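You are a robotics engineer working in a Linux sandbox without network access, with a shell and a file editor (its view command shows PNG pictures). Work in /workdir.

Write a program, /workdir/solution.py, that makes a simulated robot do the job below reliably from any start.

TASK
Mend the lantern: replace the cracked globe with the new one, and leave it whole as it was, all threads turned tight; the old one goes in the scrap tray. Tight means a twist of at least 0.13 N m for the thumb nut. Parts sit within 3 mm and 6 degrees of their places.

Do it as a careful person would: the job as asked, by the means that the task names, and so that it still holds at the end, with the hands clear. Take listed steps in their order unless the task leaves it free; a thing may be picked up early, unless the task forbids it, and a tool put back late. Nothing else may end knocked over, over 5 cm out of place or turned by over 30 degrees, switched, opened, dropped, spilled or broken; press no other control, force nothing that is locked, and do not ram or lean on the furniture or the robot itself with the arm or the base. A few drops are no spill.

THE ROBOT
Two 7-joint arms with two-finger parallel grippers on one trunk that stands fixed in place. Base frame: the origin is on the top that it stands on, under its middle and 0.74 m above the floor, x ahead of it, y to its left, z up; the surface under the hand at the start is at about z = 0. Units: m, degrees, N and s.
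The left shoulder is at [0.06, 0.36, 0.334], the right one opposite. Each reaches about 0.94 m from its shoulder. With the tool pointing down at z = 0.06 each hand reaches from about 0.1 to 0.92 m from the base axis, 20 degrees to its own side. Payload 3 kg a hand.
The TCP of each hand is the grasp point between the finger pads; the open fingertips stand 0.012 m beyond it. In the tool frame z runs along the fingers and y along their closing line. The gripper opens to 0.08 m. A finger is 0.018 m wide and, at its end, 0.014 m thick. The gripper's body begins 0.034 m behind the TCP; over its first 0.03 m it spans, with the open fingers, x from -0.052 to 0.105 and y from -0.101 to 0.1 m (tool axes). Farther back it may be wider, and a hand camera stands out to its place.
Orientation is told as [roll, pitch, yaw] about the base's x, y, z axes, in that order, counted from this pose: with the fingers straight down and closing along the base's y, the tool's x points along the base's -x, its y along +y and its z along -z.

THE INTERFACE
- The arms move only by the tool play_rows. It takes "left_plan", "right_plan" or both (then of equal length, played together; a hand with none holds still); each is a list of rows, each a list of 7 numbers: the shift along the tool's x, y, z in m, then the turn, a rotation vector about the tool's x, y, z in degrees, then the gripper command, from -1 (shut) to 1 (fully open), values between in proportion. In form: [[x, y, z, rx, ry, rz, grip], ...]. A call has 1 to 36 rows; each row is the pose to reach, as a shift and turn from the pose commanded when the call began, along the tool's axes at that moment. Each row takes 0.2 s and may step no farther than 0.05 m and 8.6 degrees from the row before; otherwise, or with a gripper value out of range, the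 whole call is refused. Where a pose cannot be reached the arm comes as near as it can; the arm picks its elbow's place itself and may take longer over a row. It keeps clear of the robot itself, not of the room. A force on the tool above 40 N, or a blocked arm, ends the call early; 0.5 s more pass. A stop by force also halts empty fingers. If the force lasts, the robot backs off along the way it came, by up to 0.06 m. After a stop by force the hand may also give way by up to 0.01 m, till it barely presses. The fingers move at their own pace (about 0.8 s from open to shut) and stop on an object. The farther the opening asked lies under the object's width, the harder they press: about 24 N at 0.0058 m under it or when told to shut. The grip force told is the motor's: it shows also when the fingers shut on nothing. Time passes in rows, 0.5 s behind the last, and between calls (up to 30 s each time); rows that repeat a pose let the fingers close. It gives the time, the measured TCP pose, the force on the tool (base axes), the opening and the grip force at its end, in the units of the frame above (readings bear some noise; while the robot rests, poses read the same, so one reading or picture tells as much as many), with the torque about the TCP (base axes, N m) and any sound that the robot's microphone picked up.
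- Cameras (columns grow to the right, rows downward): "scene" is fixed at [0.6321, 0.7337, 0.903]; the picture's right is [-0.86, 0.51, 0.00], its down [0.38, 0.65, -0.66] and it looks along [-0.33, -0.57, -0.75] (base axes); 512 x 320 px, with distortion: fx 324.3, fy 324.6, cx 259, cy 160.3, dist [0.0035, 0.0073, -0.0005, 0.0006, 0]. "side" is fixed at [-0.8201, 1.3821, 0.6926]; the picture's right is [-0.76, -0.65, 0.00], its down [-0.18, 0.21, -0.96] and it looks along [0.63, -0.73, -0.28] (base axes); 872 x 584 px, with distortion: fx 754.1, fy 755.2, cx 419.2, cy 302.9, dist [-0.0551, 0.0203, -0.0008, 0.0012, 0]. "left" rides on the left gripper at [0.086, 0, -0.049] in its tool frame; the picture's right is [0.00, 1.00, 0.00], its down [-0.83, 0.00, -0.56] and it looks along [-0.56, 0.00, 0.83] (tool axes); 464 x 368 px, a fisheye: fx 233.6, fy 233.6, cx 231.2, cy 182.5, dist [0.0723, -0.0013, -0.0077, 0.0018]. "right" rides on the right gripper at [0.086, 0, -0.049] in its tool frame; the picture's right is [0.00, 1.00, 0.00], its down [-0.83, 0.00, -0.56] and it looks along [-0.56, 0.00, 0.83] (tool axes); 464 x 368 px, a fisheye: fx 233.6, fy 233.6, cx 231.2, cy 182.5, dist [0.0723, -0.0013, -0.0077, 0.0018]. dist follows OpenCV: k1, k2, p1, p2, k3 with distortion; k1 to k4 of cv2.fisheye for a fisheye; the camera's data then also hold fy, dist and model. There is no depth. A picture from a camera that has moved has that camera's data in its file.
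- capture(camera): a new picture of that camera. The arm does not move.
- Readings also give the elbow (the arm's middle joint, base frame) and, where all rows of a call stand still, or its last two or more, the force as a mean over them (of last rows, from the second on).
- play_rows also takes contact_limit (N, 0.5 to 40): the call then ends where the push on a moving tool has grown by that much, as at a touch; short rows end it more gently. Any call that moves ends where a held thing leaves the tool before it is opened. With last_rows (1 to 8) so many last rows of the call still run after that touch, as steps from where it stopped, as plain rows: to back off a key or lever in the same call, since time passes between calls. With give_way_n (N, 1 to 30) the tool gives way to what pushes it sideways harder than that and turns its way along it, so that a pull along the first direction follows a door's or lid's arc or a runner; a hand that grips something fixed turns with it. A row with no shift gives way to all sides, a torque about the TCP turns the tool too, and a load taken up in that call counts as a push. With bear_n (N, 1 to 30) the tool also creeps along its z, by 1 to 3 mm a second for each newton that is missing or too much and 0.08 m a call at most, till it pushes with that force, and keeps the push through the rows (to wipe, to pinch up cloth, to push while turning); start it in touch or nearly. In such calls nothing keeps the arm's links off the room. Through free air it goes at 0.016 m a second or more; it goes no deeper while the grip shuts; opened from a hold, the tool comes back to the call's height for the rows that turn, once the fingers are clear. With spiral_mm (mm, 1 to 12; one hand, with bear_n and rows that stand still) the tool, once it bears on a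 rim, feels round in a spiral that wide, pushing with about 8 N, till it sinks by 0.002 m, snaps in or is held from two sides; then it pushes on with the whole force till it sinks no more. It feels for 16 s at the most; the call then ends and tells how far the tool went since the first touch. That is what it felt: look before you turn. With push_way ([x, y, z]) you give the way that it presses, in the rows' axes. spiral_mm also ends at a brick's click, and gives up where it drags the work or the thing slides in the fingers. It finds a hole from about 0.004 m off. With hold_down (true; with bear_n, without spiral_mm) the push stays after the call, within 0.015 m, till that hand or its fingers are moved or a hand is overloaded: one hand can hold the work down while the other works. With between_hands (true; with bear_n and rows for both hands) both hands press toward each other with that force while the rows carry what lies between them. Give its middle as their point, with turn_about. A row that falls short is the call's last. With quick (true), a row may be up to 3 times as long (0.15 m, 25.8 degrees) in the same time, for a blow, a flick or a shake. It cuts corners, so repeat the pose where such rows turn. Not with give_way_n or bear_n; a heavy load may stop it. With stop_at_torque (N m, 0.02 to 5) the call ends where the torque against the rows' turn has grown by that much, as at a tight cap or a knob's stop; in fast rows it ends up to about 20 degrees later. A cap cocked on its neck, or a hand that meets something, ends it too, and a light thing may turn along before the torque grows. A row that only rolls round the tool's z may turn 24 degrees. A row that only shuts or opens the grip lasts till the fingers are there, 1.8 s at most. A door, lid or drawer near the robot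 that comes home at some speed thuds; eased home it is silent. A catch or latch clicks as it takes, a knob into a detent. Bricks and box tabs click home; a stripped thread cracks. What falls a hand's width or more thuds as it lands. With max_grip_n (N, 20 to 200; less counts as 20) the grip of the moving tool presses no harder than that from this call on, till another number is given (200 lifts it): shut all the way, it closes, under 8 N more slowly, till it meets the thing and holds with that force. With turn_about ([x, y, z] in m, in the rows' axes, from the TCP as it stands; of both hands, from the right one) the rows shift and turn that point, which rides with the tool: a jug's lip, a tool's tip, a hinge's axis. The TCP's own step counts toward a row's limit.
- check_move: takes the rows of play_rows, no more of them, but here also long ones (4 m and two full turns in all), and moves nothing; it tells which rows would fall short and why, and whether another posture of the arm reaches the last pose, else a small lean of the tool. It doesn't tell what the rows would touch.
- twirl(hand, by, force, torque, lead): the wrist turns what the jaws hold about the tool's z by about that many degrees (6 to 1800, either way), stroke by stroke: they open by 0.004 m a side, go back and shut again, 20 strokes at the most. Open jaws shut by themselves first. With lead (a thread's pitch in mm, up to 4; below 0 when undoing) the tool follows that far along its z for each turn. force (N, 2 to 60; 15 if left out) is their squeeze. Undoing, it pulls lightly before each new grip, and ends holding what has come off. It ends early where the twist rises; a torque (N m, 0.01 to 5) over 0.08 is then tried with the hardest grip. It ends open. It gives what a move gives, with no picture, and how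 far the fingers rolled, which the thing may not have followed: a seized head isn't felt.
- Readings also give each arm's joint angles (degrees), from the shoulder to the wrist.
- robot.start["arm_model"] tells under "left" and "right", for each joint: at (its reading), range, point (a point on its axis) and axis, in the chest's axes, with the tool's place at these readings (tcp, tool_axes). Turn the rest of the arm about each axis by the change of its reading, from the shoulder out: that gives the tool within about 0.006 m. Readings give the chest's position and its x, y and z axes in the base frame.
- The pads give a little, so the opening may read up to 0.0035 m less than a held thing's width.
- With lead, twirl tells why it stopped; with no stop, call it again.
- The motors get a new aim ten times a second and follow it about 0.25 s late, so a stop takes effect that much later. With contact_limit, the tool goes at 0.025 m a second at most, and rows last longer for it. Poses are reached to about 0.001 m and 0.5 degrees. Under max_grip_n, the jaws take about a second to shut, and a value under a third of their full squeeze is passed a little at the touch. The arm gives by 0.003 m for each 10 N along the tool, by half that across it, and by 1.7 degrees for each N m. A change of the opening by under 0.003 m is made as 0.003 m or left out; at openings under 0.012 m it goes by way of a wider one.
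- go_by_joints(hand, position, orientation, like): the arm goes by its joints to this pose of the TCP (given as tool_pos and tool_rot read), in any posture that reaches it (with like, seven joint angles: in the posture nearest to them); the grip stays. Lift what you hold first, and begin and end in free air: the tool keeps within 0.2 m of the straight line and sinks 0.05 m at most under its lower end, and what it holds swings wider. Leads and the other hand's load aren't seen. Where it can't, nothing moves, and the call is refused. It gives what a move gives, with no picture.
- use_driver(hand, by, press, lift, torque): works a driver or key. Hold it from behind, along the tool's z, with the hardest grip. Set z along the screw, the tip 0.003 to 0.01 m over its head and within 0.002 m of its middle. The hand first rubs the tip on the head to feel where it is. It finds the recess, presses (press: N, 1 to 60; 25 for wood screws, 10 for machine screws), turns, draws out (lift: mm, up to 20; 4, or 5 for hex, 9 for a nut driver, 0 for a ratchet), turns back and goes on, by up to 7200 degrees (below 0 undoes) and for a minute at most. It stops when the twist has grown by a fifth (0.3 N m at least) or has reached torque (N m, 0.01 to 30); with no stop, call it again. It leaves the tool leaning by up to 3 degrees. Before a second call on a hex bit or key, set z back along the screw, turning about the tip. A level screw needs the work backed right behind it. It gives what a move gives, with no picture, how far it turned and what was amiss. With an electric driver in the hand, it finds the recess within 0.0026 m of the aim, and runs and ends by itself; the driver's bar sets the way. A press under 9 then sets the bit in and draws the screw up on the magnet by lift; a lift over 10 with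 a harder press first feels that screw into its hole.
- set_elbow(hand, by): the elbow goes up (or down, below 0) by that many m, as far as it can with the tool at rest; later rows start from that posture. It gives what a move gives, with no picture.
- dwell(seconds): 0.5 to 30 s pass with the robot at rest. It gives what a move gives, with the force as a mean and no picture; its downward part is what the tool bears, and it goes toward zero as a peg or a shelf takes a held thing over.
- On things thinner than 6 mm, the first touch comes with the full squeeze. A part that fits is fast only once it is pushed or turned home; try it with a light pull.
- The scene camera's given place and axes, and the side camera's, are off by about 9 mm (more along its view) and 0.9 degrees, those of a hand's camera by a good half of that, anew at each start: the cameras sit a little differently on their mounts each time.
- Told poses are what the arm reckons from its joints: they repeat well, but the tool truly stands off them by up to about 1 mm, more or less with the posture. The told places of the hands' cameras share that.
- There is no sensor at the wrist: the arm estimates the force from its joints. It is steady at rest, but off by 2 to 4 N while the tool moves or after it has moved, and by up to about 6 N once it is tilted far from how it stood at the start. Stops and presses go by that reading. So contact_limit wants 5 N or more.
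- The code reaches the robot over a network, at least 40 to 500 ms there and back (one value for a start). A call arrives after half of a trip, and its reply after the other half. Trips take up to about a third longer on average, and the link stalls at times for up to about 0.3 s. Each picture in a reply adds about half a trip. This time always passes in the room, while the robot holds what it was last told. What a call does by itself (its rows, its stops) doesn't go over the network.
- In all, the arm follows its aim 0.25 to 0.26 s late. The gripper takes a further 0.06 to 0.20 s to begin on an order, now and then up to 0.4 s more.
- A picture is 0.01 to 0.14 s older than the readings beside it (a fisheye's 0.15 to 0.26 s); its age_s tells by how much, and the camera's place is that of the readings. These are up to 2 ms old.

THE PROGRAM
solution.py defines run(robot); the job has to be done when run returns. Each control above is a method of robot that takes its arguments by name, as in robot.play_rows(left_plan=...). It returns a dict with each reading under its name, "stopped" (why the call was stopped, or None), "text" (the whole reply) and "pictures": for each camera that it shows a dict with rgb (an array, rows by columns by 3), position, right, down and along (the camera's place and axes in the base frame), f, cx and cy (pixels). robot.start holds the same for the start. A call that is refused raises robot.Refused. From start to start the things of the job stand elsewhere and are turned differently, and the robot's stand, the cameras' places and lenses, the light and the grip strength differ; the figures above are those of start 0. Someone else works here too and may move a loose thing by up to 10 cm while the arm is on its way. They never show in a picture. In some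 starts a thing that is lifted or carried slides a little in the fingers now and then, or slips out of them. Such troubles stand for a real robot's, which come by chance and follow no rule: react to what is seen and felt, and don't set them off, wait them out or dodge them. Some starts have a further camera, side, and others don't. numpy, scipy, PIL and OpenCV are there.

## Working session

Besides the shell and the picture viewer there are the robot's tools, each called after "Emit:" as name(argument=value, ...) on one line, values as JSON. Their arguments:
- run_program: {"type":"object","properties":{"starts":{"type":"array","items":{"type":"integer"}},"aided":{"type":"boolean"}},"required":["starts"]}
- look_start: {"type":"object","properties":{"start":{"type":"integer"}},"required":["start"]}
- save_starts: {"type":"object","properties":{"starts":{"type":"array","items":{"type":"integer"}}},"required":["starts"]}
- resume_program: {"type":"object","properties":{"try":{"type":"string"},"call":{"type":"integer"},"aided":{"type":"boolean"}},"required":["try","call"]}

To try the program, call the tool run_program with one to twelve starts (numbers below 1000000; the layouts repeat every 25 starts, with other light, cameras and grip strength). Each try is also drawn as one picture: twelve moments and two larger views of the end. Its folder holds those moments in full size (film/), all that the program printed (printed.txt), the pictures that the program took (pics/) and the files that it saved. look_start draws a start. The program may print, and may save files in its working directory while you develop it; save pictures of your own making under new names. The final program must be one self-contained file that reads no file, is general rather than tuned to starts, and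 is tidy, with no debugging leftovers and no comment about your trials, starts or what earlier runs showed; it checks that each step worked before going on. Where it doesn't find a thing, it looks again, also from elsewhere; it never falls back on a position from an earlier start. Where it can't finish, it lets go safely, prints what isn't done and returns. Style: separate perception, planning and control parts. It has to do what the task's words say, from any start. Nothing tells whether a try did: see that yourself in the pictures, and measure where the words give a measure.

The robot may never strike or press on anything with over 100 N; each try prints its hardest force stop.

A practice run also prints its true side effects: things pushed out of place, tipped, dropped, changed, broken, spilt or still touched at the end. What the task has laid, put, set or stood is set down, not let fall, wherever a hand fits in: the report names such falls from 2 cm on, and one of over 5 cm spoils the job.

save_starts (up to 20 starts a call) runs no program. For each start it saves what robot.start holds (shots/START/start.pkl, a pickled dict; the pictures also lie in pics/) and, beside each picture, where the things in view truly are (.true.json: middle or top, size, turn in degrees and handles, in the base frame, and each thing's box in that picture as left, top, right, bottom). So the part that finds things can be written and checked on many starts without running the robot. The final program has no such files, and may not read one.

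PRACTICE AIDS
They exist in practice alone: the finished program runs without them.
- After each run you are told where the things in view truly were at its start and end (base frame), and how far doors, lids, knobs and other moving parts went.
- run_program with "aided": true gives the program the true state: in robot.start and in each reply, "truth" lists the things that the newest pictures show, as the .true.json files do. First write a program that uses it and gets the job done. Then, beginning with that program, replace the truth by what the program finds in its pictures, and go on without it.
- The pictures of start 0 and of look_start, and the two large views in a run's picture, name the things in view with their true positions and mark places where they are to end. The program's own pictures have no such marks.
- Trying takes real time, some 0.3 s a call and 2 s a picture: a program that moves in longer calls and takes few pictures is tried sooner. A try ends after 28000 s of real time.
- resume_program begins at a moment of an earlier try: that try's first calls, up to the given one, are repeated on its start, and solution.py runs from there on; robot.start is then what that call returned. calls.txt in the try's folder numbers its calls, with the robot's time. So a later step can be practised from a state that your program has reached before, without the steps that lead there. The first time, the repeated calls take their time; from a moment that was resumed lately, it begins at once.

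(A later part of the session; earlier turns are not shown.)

Emit:
run_program(starts=[14,13,10,11,0,4], aided=true)

```text
start 14: the program ran to its end; ended at 688 s after 485 calls; force stops 0; side effects: none; picture: runs/035_start14/film.png
truly, at the start (base frame, m): lantern base middle [0.125, 0.143, 0.095], turned -97.0 degrees; new globe middle [0.141, -0.032, 0.035], turned -145.0 degrees; wire guard middle [0.125, 0.146, 0.101], turned -97.0 degrees; lantern hood middle [0.125, 0.146, 0.158], turned -97.0 degrees; thumb nut middle [0.125, 0.146, 0.186], turned -97.0 degrees; cracked globe middle [0.125, 0.146, 0.087], turned -97.0 degrees; lamp scrap top [0.255, -0.236, 0.004], turned -101.0 degrees; leaflet middle [0.444, 0.378, 0.133], turned -94.0 degrees; spare globes box middle [0.6, -0.15, 0.045], turned -89.0 degrees
truly, at the end (base frame, m): lantern base middle [0.102, 0.152, 0.095], turned -100.0 degrees; new globe middle [0.141, -0.032, 0.035], turned -145.0 degrees; wire guard middle [0.102, 0.155, 0.1], turned -102.0 degrees; lantern hood middle [0.102, 0.155, 0.158], turned -102.0 degrees; thumb nut middle [0.103, 0.155, 0.186], turned -133.0 degrees; cracked globe middle [0.102, 0.156, 0.087], turned -100.0 degrees; lamp scrap top [0.255, -0.236, 0.004], turned -101.0 degrees; leaflet middle [0.444, 0.378, 0.133], turned -94.0 degrees
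227     tight -71 from base -73.0 nut -19.0 rel 54.0 z 0.186 to base -87.0 nut -108.0 rel 339.0 z 0.186
227   FINAL (-21.0, -87.0) -71
351     tight -55 from base -83.0 nut -9.0 rel 74.0 z 0.186 to base -90.0 nut -112.0 rel 338.0 z 0.186
351   FINAL (-22.0, -90.0) -55
480     tight -69 from base -90.0 nut -12.0 rel 78.0 z 0.186 to base -100.0 nut -133.0 rel 327.0 z 0.186
480   FINAL (-33.0, -100.0) -69

start 13: the program ran to its end; ended at 654 s after 467 calls; force stops 0; side effects: none; picture: runs/035_start13/film.png
truly, at the start (base frame, m): lantern base middle [0.124, 0.085, 0.095], turned -126.0 degrees; new globe middle [0.211, 0.202, 0.035], turned -70.0 degrees; wire guard middle [0.126, 0.087, 0.101], turned -126.0 degrees; lantern hood middle [0.126, 0.087, 0.158], turned -126.0 degrees; thumb nut middle [0.126, 0.087, 0.186], turned -126.0 degrees; cracked globe middle [0.126, 0.087, 0.087], turned -126.0 degrees; lamp scrap top [0.17, -0.106, 0.004], turned -65.0 degrees; leaflet middle [0.409, 0.421, 0.133], turned -83.0 degrees; spare globes box middle [0.55, 0.0, 0.045], turned -89.0 degrees; lamp cells box middle [0.55, -0.24, 0.035], turned -92.0 degrees
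truly, at the end (base frame, m): lantern base middle [0.1, 0.1, 0.095], turned -106.0 degrees; new globe middle [0.211, 0.202, 0.035], turned -70.0 degrees; wire guard middle [0.1, 0.102, 0.101], turned -107.0 degrees; lantern hood middle [0.1, 0.102, 0.158], turned -107.0 degrees; thumb nut middle [0.101, 0.102, 0.186], turned -121.0 degrees; cracked globe middle [0.1, 0.102, 0.087], turned -106.0 degrees; lamp scrap top [0.17, -0.106, 0.004], turned -65.0 degrees; scrap tray middle [0.17, -0.106, 0.018], turned -65.0 degrees
220     tight -81 from base -125.0 nut -59.0 rel 66.0 z 0.186 to base -131.0 nut -169.0 rel 322.0 z 0.186
220   FINAL (-38.0, -131.0) -81
325     tight -65 from base -101.0 nut -81.0 rel 20.0 z 0.186 to base -105.0 nut -129.0 rel 336.0 z 0.186
325   FINAL (-24.0, -105.0) -65
460     tight -64 from base -93.0 nut -10.0 rel 83.0 z 0.186 to base -106.0 nut -121.0 rel 345.0 z 0.186
460   FINAL (-15.0, -106.0) -64

start 10: the program ran to its end; ended at 310 s after 207 calls; force stops 0; side effects: none; picture: runs/035_start10/film.png
truly, at the start (base frame, m): lantern base middle [0.179, 0.098, 0.095], turned -153.0 degrees; new globe middle [0.131, -0.081, 0.035], turned -10.0 degrees; wire guard middle [0.181, 0.099, 0.101], turned -153.0 degrees; lantern hood middle [0.181, 0.099, 0.158], turned -153.0 degrees; thumb nut middle [0.181, 0.099, 0.186], turned -153.0 degrees; cracked globe middle [0.181, 0.099, 0.087], turned -153.0 degrees; lamp scrap top [0.218, -0.263, 0.004], turned -127.0 degrees; leaflet middle [0.588, 0.44, 0.133], turned -82.0 degrees; lamp cells box middle [0.65, -0.34, 0.035], turned -92.0 degrees; spare globes box middle [0.65, -0.1, 0.045], turned -89.0 degrees
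truly, at the end (base frame, m): lantern base middle [0.18, 0.102, 0.095], turned -148.0 degrees; new globe middle [0.131, -0.081, 0.035], turned -10.0 degrees; wire guard middle [0.182, 0.104, 0.101], turned -149.0 degrees; lantern hood middle [0.182, 0.104, 0.158], turned -149.0 degrees; thumb nut middle [0.182, 0.103, 0.186], turned -166.0 degrees; cracked globe middle [0.182, 0.103, 0.087], turned -148.0 degrees; lamp scrap top [0.218, -0.263, 0.004], turned -127.0 degrees; scrap tray middle [0.218, -0.263, 0.018], turned -127.0 degrees
207 CRASH ", line 1548, in leave
    self.glide(arm, look_point(self.world.feet[part], arm.heading, grasp), skip=there)
    ~~~~~~~~~~^^^^^^^^^^^^^^^^^^^^^^^^^^^^^^^^^^^^^^^^^^^^^^^^^^^^^^^^^^^^^^^^^^^^^^

start 11: the program ran to its end; ended at 692 s after 450 calls; force stops 0; side effects: none; picture: runs/035_start11/film.png
truly, at the start (base frame, m): lantern base middle [0.325, -0.247, 0.095], turned -65.0 degrees; new globe middle [0.183, -0.146, 0.035], turned -74.0 degrees; lantern reflector middle [0.324, -0.244, 0.126], turned -65.0 degrees; wire guard middle [0.324, -0.244, 0.101], turned -65.0 degrees; lantern hood middle [0.324, -0.244, 0.158], turned -65.0 degrees; thumb nut middle [0.324, -0.244, 0.186], turned -65.0 degrees; cracked globe middle [0.324, -0.244, 0.087], turned -65.0 degrees; lamp scrap top [0.246, -0.45, 0.004], turned -85.0 degrees; leaflet middle [0.553, 0.024, 0.133], turned -88.0 degrees; scrap tray middle [0.246, -0.45, 0.018], turned -85.0 degrees
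truly, at the end (base frame, m): lantern base middle [0.324, -0.255, 0.095], turned -68.0 degrees; new globe middle [0.183, -0.146, 0.035], turned -74.0 degrees; lantern reflector middle [0.323, -0.253, 0.126], turned -68.0 degrees; wire guard middle [0.323, -0.253, 0.101], turned -69.0 degrees; lantern hood middle [0.323, -0.253, 0.158], turned -68.0 degrees; thumb nut middle [0.323, -0.253, 0.186], turned -64.0 degrees; cracked globe middle [0.323, -0.253, 0.087], turned -68.0 degrees; lamp scrap top [0.246, -0.45, 0.004], turned -85.0 degrees; scrap tray middle [0.246, -0.45, 0.018], turned -85.0 degrees; leaflet middle [0.553, 0.024, 0.133], turned -88.0 degrees; spare globes box middle [0.65, -0.4, 0.045], turned -89.0 degrees
202     tight -58 from base -55.0 nut 18.0 rel 73.0 z 0.186 to base -60.0 nut -89.0 rel 331.0 z 0.186
202   FINAL (-29.0, -60.0) -58
329     tight -49 from base -60.0 nut 10.0 rel 70.0 z 0.186 to base -66.0 nut -76.0 rel 350.0 z 0.186
329   FINAL (-10.0, -66.0) -49
442     tight -23 from base -66.0 nut 24.0 rel 90.0 z 0.186 to base -68.0 nut -64.0 rel 4.0 z 0.186
442   FINAL (4.0, -68.0) -23

start 0: the program ran to its end; ended at 685 s after 495 calls; force stops 0; side effects: none; picture: runs/035_start0/film.png
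truly, at the start (base frame, m): lantern base middle [0.187, -0.039, 0.095], turned -124.0 degrees; new globe middle [0.224, 0.122, 0.035], turned -163.0 degrees; lantern reflector middle [0.189, -0.037, 0.126], turned -124.0 degrees; wire guard middle [0.189, -0.037, 0.101], turned -124.0 degrees; lantern hood middle [0.189, -0.037, 0.158], turned -124.0 degrees; thumb nut middle [0.189, -0.037, 0.186], turned -124.0 degrees; cracked globe middle [0.189, -0.037, 0.087], turned -124.0 degrees; lamp scrap top [0.339, -0.261, 0.004], turned -59.0 degrees; spare globes box middle [0.6, -0.15, 0.045], turned -89.0 degrees; lamp cells box middle [0.6, -0.39, 0.035], turned -92.0 degrees
truly, at the end (base frame, m): lantern base middle [0.166, -0.039, 0.095], turned -148.0 degrees; new globe middle [0.224, 0.122, 0.035], turned -163.0 degrees; lantern reflector middle [0.169, -0.037, 0.125], turned -148.0 degrees; wire guard middle [0.169, -0.037, 0.101], turned -150.0 degrees; lantern hood middle [0.169, -0.037, 0.158], turned -150.0 degrees; thumb nut middle [0.169, -0.037, 0.186], turned -179.0 degrees; cracked globe middle [0.169, -0.037, 0.087], turned -148.0 degrees; lamp scrap top [0.339, -0.261, 0.004], turned -59.0 degrees; scrap tray middle [0.339, -0.261, 0.018], turned -59.0 degrees
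214     tight -54 from base -124.0 nut -59.0 rel 65.0 z 0.186 to base -125.0 nut -139.0 rel 346.0 z 0.186
214   FINAL (-14.0, -125.0) -54
348     tight -81 from base -114.0 nut -38.0 rel 76.0 z 0.186 to base -129.0 nut -134.0 rel 355.0 z 0.186
348   FINAL (-5.0, -129.0) -81
488     tight -83 from base -129.0 nut -37.0 rel 92.0 z 0.186 to base -148.0 nut -179.0 rel 329.0 z 0.186
488   FINAL (-31.0, -148.0) -83

start 4: the program ran to its end; ended at 678 s after 461 calls; force stops 0; side effects: none; picture: runs/035_start4/film.png
truly, at the start (base frame, m): lantern base middle [0.154, -0.019, 0.095], turned -53.0 degrees; new globe middle [0.158, 0.135, 0.035], turned -162.0 degrees; lantern reflector middle [0.152, -0.017, 0.126], turned -53.0 degrees; wire guard middle [0.152, -0.017, 0.101], turned -53.0 degrees; lantern hood middle [0.152, -0.017, 0.158], turned -53.0 degrees; thumb nut middle [0.152, -0.017, 0.186], turned -53.0 degrees; cracked globe middle [0.152, -0.017, 0.087], turned -53.0 degrees; lamp scrap top [0.16, -0.189, 0.004], turned -113.0 degrees; spare globes box middle [0.6, -0.05, 0.045], turned -89.0 degrees; lamp cells box middle [0.6, -0.29, 0.035], turned -92.0 degrees; leaflet middle [0.475, 0.372, 0.133], turned -75.0 degrees
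truly, at the end (base frame, m): lantern base middle [0.164, -0.024, 0.095], turned -62.0 degrees; new globe middle [0.158, 0.135, 0.035], turned -162.0 degrees; lantern reflector middle [0.163, -0.022, 0.125], turned -63.0 degrees; wire guard middle [0.163, -0.022, 0.101], turned -64.0 degrees; lantern hood middle [0.163, -0.022, 0.158], turned -64.0 degrees; thumb nut middle [0.163, -0.022, 0.186], turned -77.0 degrees; cracked globe middle [0.163, -0.023, 0.087], turned -62.0 degrees; lamp scrap top [0.16, -0.189, 0.004], turned -113.0 degrees; scrap tray middle [0.16, -0.189, 0.018], turned -113.0 degrees
201     tight -47 from base -48.0 nut 24.0 rel 72.0 z 0.186 to base -51.0 nut -65.0 rel 346.0 z 0.186
201   FINAL (-14.0, -51.0) -47
339     tight -58 from base -50.0 nut 37.0 rel 87.0 z 0.186 to base -55.0 nut -80.0 rel 335.0 z 0.186
339   FINAL (-25.0, -55.0) -58
455     tight -46 from base -55.0 nut 20.0 rel 75.0 z 0.186 to base -62.0 nut -77.0 rel 345.0 z 0.186
455   FINAL (-15.0, -62.0) -46
```

```bash
cd /workdir; ls; wc -l src/*.py; cat build.sh
```

```text
build.sh
dev
old
pics
runs
shots
solution.py
src
start0
   26 src/00_head.py
   93 src/10_things.py
  129 src/20_kinematics.py
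   67 src/30_camera.py
  167 src/31_view.py
   75 src/32_map.py
  109 src/33_sight.py
  415 src/40_planning.py
  134 src/50_control.py
  411 src/51_handler.py
  116 src/52_thread.py
  130 src/60_job.py
 1872 total
#!/bin/bash
# build.sh [dev files...] -> solution.py
cd /workdir; cat src/*.py "$@" > solution.py
```

```bash
cd /workdir; cat src/00_head.py src/10_things.py src/20_kinematics.py
```

```text
"""Mend the lantern: take it apart, change the globe, scrap the old one, put it together again.

The file has five parts: what is known of the things, the arms' kinematics, perception,
planning and control. The job itself is at the end. Units are m, degrees, N and s.
"""
import time
from contextlib import suppress
from copy import copy
from dataclasses import dataclass, replace
from functools import partial

import cv2
import numpy as np
from scipy import ndimage
from scipy.spatial.transform import Rotation

HANDS = ('left', 'right')
UP = np.array([0., 0., 1.])
LEVEL = np.array([1., 1., 0.])    # takes the height out of a shift
OPEN = 0.08                       # the fingers' full opening


class Trouble(Exception):
    """A step did not work out."""


# ---------------------------------------------------------------- the things

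@dataclass(frozen=True)
class Grasp:
    tilt: float        # of the fingers from straight down
    height: float      # of the TCP over the part's foot
    short: float = 0.  # how far the TCP stays short of the part's axis
    spin: float = None   # for a part that lies: the hand's heading from that of its axis
    put: 'Grasp' = None  # and what the grasp has become when the part is set down


@dataclass(frozen=True)
class Drum:
    """An upright cylinder in a thing's shape. One without height is a ring."""
    radius: float
    bottom: float
    top: float
    colour: str = ''   # none for a ring or hole that hides nothing


@dataclass(frozen=True, eq=False)
class Part:
    name: str
    radius: float
    height: float
    shape: tuple
    seat: float = 0.        # height of its foot in the lantern
    meets: float = 0.       # and where, on its way down, it first needs to be in line
    width: float = 0.       # between the pads
    fit: Grasp = None       # the grasp that passes it over the rod
    loose: tuple = ()       # grasps that serve away from the rod

    def middle(self, lean):
        """The height of the part's middle when it rests with its axis leaning so far from upright."""
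        sin, cos = np.abs(np.sin(np.radians(lean))), np.cos(np.radians(lean))
        rims = [(drum.radius, height) for drum in self.shape for height in (drum.bottom, drum.top)] + [(0, 0)]
        return np.max([radius * sin + (self.height / 2 - height) * cos for radius, height in rims], 0)


def tilted(height):
    """Grasps from above, the straightest first."""
    return tuple(Grasp(tilt, height, 0.002 * (tilt > 30)) for tilt in (0, 20, -25, 40))


TRAY_FLOOR = 0.004
LEAD = 0.00125 / 360    # how far the nut rises for each degree
THREAD = 2160.          # the turn from the thread's start to the nut's seat
NUT = Part('thumb nut', 0.016, 0.020, (Drum(.0155, .006, .016, 'black'), Drum(.012, .02, .02)),
           0.176, 0.19, 0.031, Grasp(0, 0.0155), tilted(0.0155))
HOOD = Part('hood', 0.046, 0.036,
            (Drum(.046, .002, .006, 'green'), Drum(.018, .02, .034, 'green'), Drum(.016, .036, .036), Drum(.0043, .036, .036)),
            0.140, 0.183, 0.0355, Grasp(0, 0.034), tilted(0.035))
GUARD = Part('guard', 0.0375, 0.097,
             (Drum(.0128, .085, .097, 'pale'), Drum(.0043, .097, .097),
              *(Drum(radius, height, height) for radius in (.033, .036) for height in (.003, .045))),
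             0.052, 0.106, 0.0253, Grasp(75, 0.101, 0.002), tilted(0.104))
REFLECTOR = Part('reflector', 0.029, 0.021,
                 (Drum(.0288, .0093, .0093, 'pale'), Drum(.0108, .012, .021, 'pale'), Drum(.0045, .021, .021)),
                 0.115, 0.19, 0.0215, Grasp(75, 0.023, 0.002), (Grasp(0, 0.023),))
NEW_GLOBE = Part('new globe', 0.028, 0.070, (Drum(.0281, 0, .07, 'glass'), Drum(.0255, .07, .07)),
                 0.052, 0.062, 0.0555, Grasp(75, 0.053, 0.003), tilted(0.057))
GLOBE_RIM = (Drum(.0281, .07, .07), Drum(.0255, .07, .07))    # all of the clear globe that shows before the lantern
OLD_GLOBE = replace(NEW_GLOBE, name='cracked globe', shape=(Drum(.0281, 0, .07, 'amber'), Drum(.0255, .07, .07)))
LANTERN = Part('lantern', 0.05, 0.06, (Drum(.0443, .002, .04, 'green'), Drum(.0405, .049, .049), Drum(.0213, .0595, .0595)))
ROD = Part('rod', 0.006, 0.19, (Drum(.0035, .112, .19),))
TRAY = Part('tray', 0.088, 0.035, (Drum(.08, .033, .033, 'red'),))
WHOLE = (LANTERN, ROD, OLD_GLOBE, REFLECTOR, GUARD, HOOD, NUT)    # the lantern as it is found


def tipping(part, lean, height, tilt, to, sense=1, back=0.003):
    """A grasp that takes a fallen part from one lean to another.

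    The fingers pinch the axis at this height, with the TCP so far back. The part leans toward the
    hand's heading, or with sense -1 away from it. tilt is that of the fingers as they take it.
    """
    def grasp(angle):
        up, tool = height - part.height / 2, tilt + sense * (lean - angle)
        a, t = np.radians([sense * angle, tool])
        return Grasp(tool, part.middle(angle) + up * np.cos(a) + back * np.cos(t), back * np.sin(t) - up * np.sin(a))

    return replace(grasp(lean), spin=90 - 90 * sense, put=grasp(to))


# For each part the leans at which it can lie, with the grasps that bring it nearer to upright.
GLOBE_TIPPINGS = tuple(replace(tipping(NEW_GLOBE, 90, height, tilt, 0), spin=spin)
                       for height, tilt in ((0.052, -15), (0.058, -5), (0.058, -25)) for spin in (0, 180))
TIPPINGS = {NEW_GLOBE: {90: GLOBE_TIPPINGS}, OLD_GLOBE: {90: GLOBE_TIPPINGS},
            GUARD: {105: (tipping(GUARD, 105, 0.099, -20, 0),)},
            HOOD: {133: (tipping(HOOD, 133, 0.03, 42, 45, -1, 0.006),), 180: ()},
            REFLECTOR: {180: (tipping(REFLECTOR, 180, 0.008, -24, 80, back=0.006),)},
            NUT: {180: (tipping(NUT, 180, 0.011, -24, 106, back=0.007),), 90: (tipping(NUT, 90, 0.011, -24, 20),)}}


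# ---------------------------------------------------------------- kinematics

# The left arm is the mirror image of the right one, so one chain serves for both.
MIRROR = {'left': np.array([1., -1., 1.]), 'right': np.array([1., 1., 1.])}
ARM_FOOT = np.array([0.06, -0.36, 0.])
LINKS = ((0, 0.334, 0), (0, 0, -1), (0, 0.316, 1), (0.0825, 0, 1),
         (-0.0825, 0.384, -1), (0, 0, 1), (0.088, 0, 1), (0, 0.207, 0))   # length, offset, twist
JOINT_SIGN = np.array([1., 1., 1., -1., 1., -1., 1.])
JOINT_ZERO = np.array([0., 0., 0., 0., 0., 180., 45.])
JOINT_MIN = np.array([-164., -99., -164., 6., -164., -33., -209.])
JOINT_MAX = np.array([164., 99., 164., 174., 164., 179., 119.])
REST = np.array([-90., 3., 0., 103., 0., 105., 0.])
FINGERS_DOWN = np.diag([-1., 1., -1.])

# Balls that cover the arm: link, place in the link's frame, radius. Link 7 is the tool.
BALLS = np.array(
    [(0, 0, 0, -0.17, .065), (0, 0, 0, -0.11, .062), (0, 0, -0.03, -0.04, .06), (0, 0, -0.075, 0, .062),
     (1, 0, 0, 0.075, .062), (1, 0, 0, 0.02, .06), (1, 0, -0.06, 0.03, .06), (1, 0, -0.12, 0, .06),
     (1, 0, -0.17, 0, .06), (2, 0, 0, -0.11, .06), (2, 0, 0, -0.06, .06), (2, 0.04, 0.03, -0.02, .055),
     (2, 0.0825, 0.06, 0, .058), (2, 0.0825, 0.02, 0, .056), (3, 0, 0, 0.06, .058), (3, 0, 0, 0.02, .056),
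     (3, -0.04, 0.03, 0.03, .055), (3, -0.0825, 0.06, 0, .058), (3, -0.0825, 0.11, 0, .058),
     (4, 0, 0, -0.23, .058), (4, 0, 0.03, -0.19, .05), (4, 0, 0.06, -0.15, .042), (4, 0, 0.08, -0.10, .038),
     (4, 0, 0.085, -0.055, .042), (4, 0, 0.082, 0, .054), (4, 0, 0.03, 0, .052), (5, 0, 0, 0.003, .054),
     (5, 0.045, 0, 0, .047), (5, 0.088, 0.042, 0, .05), (5, 0.088, -0.01, 0, .05),
     (6, 0, 0, 0.075, .05), (6, 0.045, 0.045, 0.085, .03), (6, 0.06, 0.06, 0.085, .022)]
    + [(7, 0, y, z, .034) for y in (-0.071, -0.036, 0, 0.036, 0.071) for z in (-0.064, -0.09)]
    + [(7, 0.086, 0, -0.056, .024), (7, 0.05, 0, -0.08, .018), (7, -0.036, 0, -0.062, .024)]
    + [(7, 0, y, z, r) for s in (-1, 1) for y, z, r in ((s * 0.047, 0.002, .013), (s * 0.062, -0.02, .016))])
BALL_LINK = BALLS[:, 0].astype(int)
BALL_RADIUS = BALLS[:, 4]
# The trunk, with the room that the robot keeps round it, as rounded blocks:
# back, front, middle (of |y|), half width, rounding, top.
TRUNK = ((-0.005, -0.005, 0, 0, 0.053, 0.08), (-0.095, 0.06, 0, 0.026, 0.008, 0.102),
         (-0.07, 0.06, 0.36, 0.075, 0.02, 0.025), (-0.025, 0.06, 0.36, 0, 0.08, 0.04),
         (-0.02, 0.06, 0.36, 0, 0.068, 0.10), (0.06, 0.06, 0.36, 0, 0.092, 0.17))


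def level(heading):
    """The level unit vector with this heading."""
    a = np.radians(heading)
    return np.stack([np.cos(a), np.sin(a), np.zeros_like(a)], -1)


def wrapped(angle):
    return (angle + 180) % 360 - 180


def tool_axes(heading, tilt):
    """The tool with its fingers tilted toward the heading and its camera on the upper, far side."""
    ahead, t = level(heading), np.radians(tilt)[..., None]
    x, z = np.cos(t) * ahead + np.sin(t) * UP, np.sin(t) * ahead - np.cos(t) * UP
    return np.stack([x, np.cross(z, x), z], -1)


def heading_of(axes):
    return np.degrees(np.arctan2(axes[0, 1], -axes[1, 1]))


def tilt_of(axes):
    return np.degrees(np.arctan2(axes[2, 0], -axes[2, 2]))


def link_frames(joints):
    """Origins (n, 8, 3) and axes (n, 8, 3, 3) of the right arm's links and tool."""
    angles = np.radians(np.atleast_2d(joints) * JOINT_SIGN + JOINT_ZERO)
    angles = np.column_stack([angles, np.full(len(angles), np.radians(135.))])
    cos, sin = np.cos(angles)[:, :, None], np.sin(angles)[:, :, None]
    origins, axes = np.empty((len(angles), 8, 3)), np.empty((len(angles), 8, 3, 3))
    origin, (x, y, z) = ARM_FOOT, np.eye(3)
    for i, (length, offset, twist) in enumerate(LINKS):
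        if twist:
            y, z = twist * z, -twist * y
        origin = origin + length * x + offset * z
        x, y = cos[:, i] * x + sin[:, i] * y, cos[:, i] * y - sin[:, i] * x
        origins[:, i], axes[:, i, :, 0], axes[:, i, :, 1], axes[:, i, :, 2] = origin, x, y, z
    return origins, axes


def tool_pose(hand, joints):
    """The TCP and the tool's axes in one posture."""
    origins, axes = link_frames(joints)
    m = MIRROR[hand]
    return origins[0, 7] * m, axes[0, 7] * np.outer(m, m)


def arm_balls(hand, joints):
    """The middles of the balls that cover the arm (n, k, 3), and the TCP (n, 3)."""
    origins, axes = link_frames(joints)
    balls = [origins[:, i, None] + (axes[:, i] @ BALLS[BALL_LINK == i, 1:4].T).transpose(0, 2, 1) for i in range(8)]
    return np.concatenate(balls, 1) * MIRROR[hand], origins[:, 7] * MIRROR[hand]


def solve_ik(hand, joints, position, axes, rounds):
    """Steps of least joint motion toward tool poses, as the arm itself takes them.

    Gives the postures, what they miss the poses by, and how freely the tool can move there.
    """
    m = MIRROR[hand]
    position, axes = position * m, axes * np.outer(m, m)
    for left in range(rounds, -1, -1):
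        origins, frames = link_frames(joints)
        twist = np.cross(frames[:, 7], axes, axis=-2).sum(-1) / 2
        error = np.concatenate([position - origins[:, 7], 0.3 * twist], 1)
        spin = frames[:, :7, :, 2] * JOINT_SIGN[:, None]
        jacobian = np.concatenate([np.cross(spin, origins[:, 7:] - origins[:, :7]), 0.3 * spin], 2)
        gram = jacobian.transpose(0, 2, 1) @ jacobian
        if not left:
            miss = np.linalg.norm(position - origins[:, 7], axis=1) + 0.1 * np.linalg.norm(frames[:, 7] - axes, axis=(1, 2))
            return joints, miss, np.sqrt(np.abs(np.linalg.det(gram))) / 0.027
        step = np.degrees(jacobian @ np.linalg.solve(gram + 2e-5 * np.eye(6), error[:, :, None]))[:, :, 0]
        step *= np.minimum(1, 30 / (1e-9 + np.abs(step).max(1)))[:, None]
        joints = np.clip(joints + step, JOINT_MIN, JOINT_MAX)


def joint_room(joints):
    """How far the joints are from their nearest limit."""
    return np.minimum(joints - JOINT_MIN, JOINT_MAX - joints).min(-1)


def trunk_distance(points):
    """Distance of points from the camera pole and the arms' feet."""
    x, y, z = np.moveaxis(points, -1, 0)
    distance = np.hypot(x + 0.02 + 0.17 * np.maximum(z - 0.1, 0), y) - 0.026
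    for back, front, middle, half_width, rounding, top in TRUNK:
        across = np.hypot(x - np.clip(x, back, front), np.maximum(np.abs(np.abs(y) - middle) - half_width, 0)) - rounding
        distance = np.minimum(distance, np.hypot(np.maximum(across, 0), np.maximum(z - top, 0)))
    return distance
```

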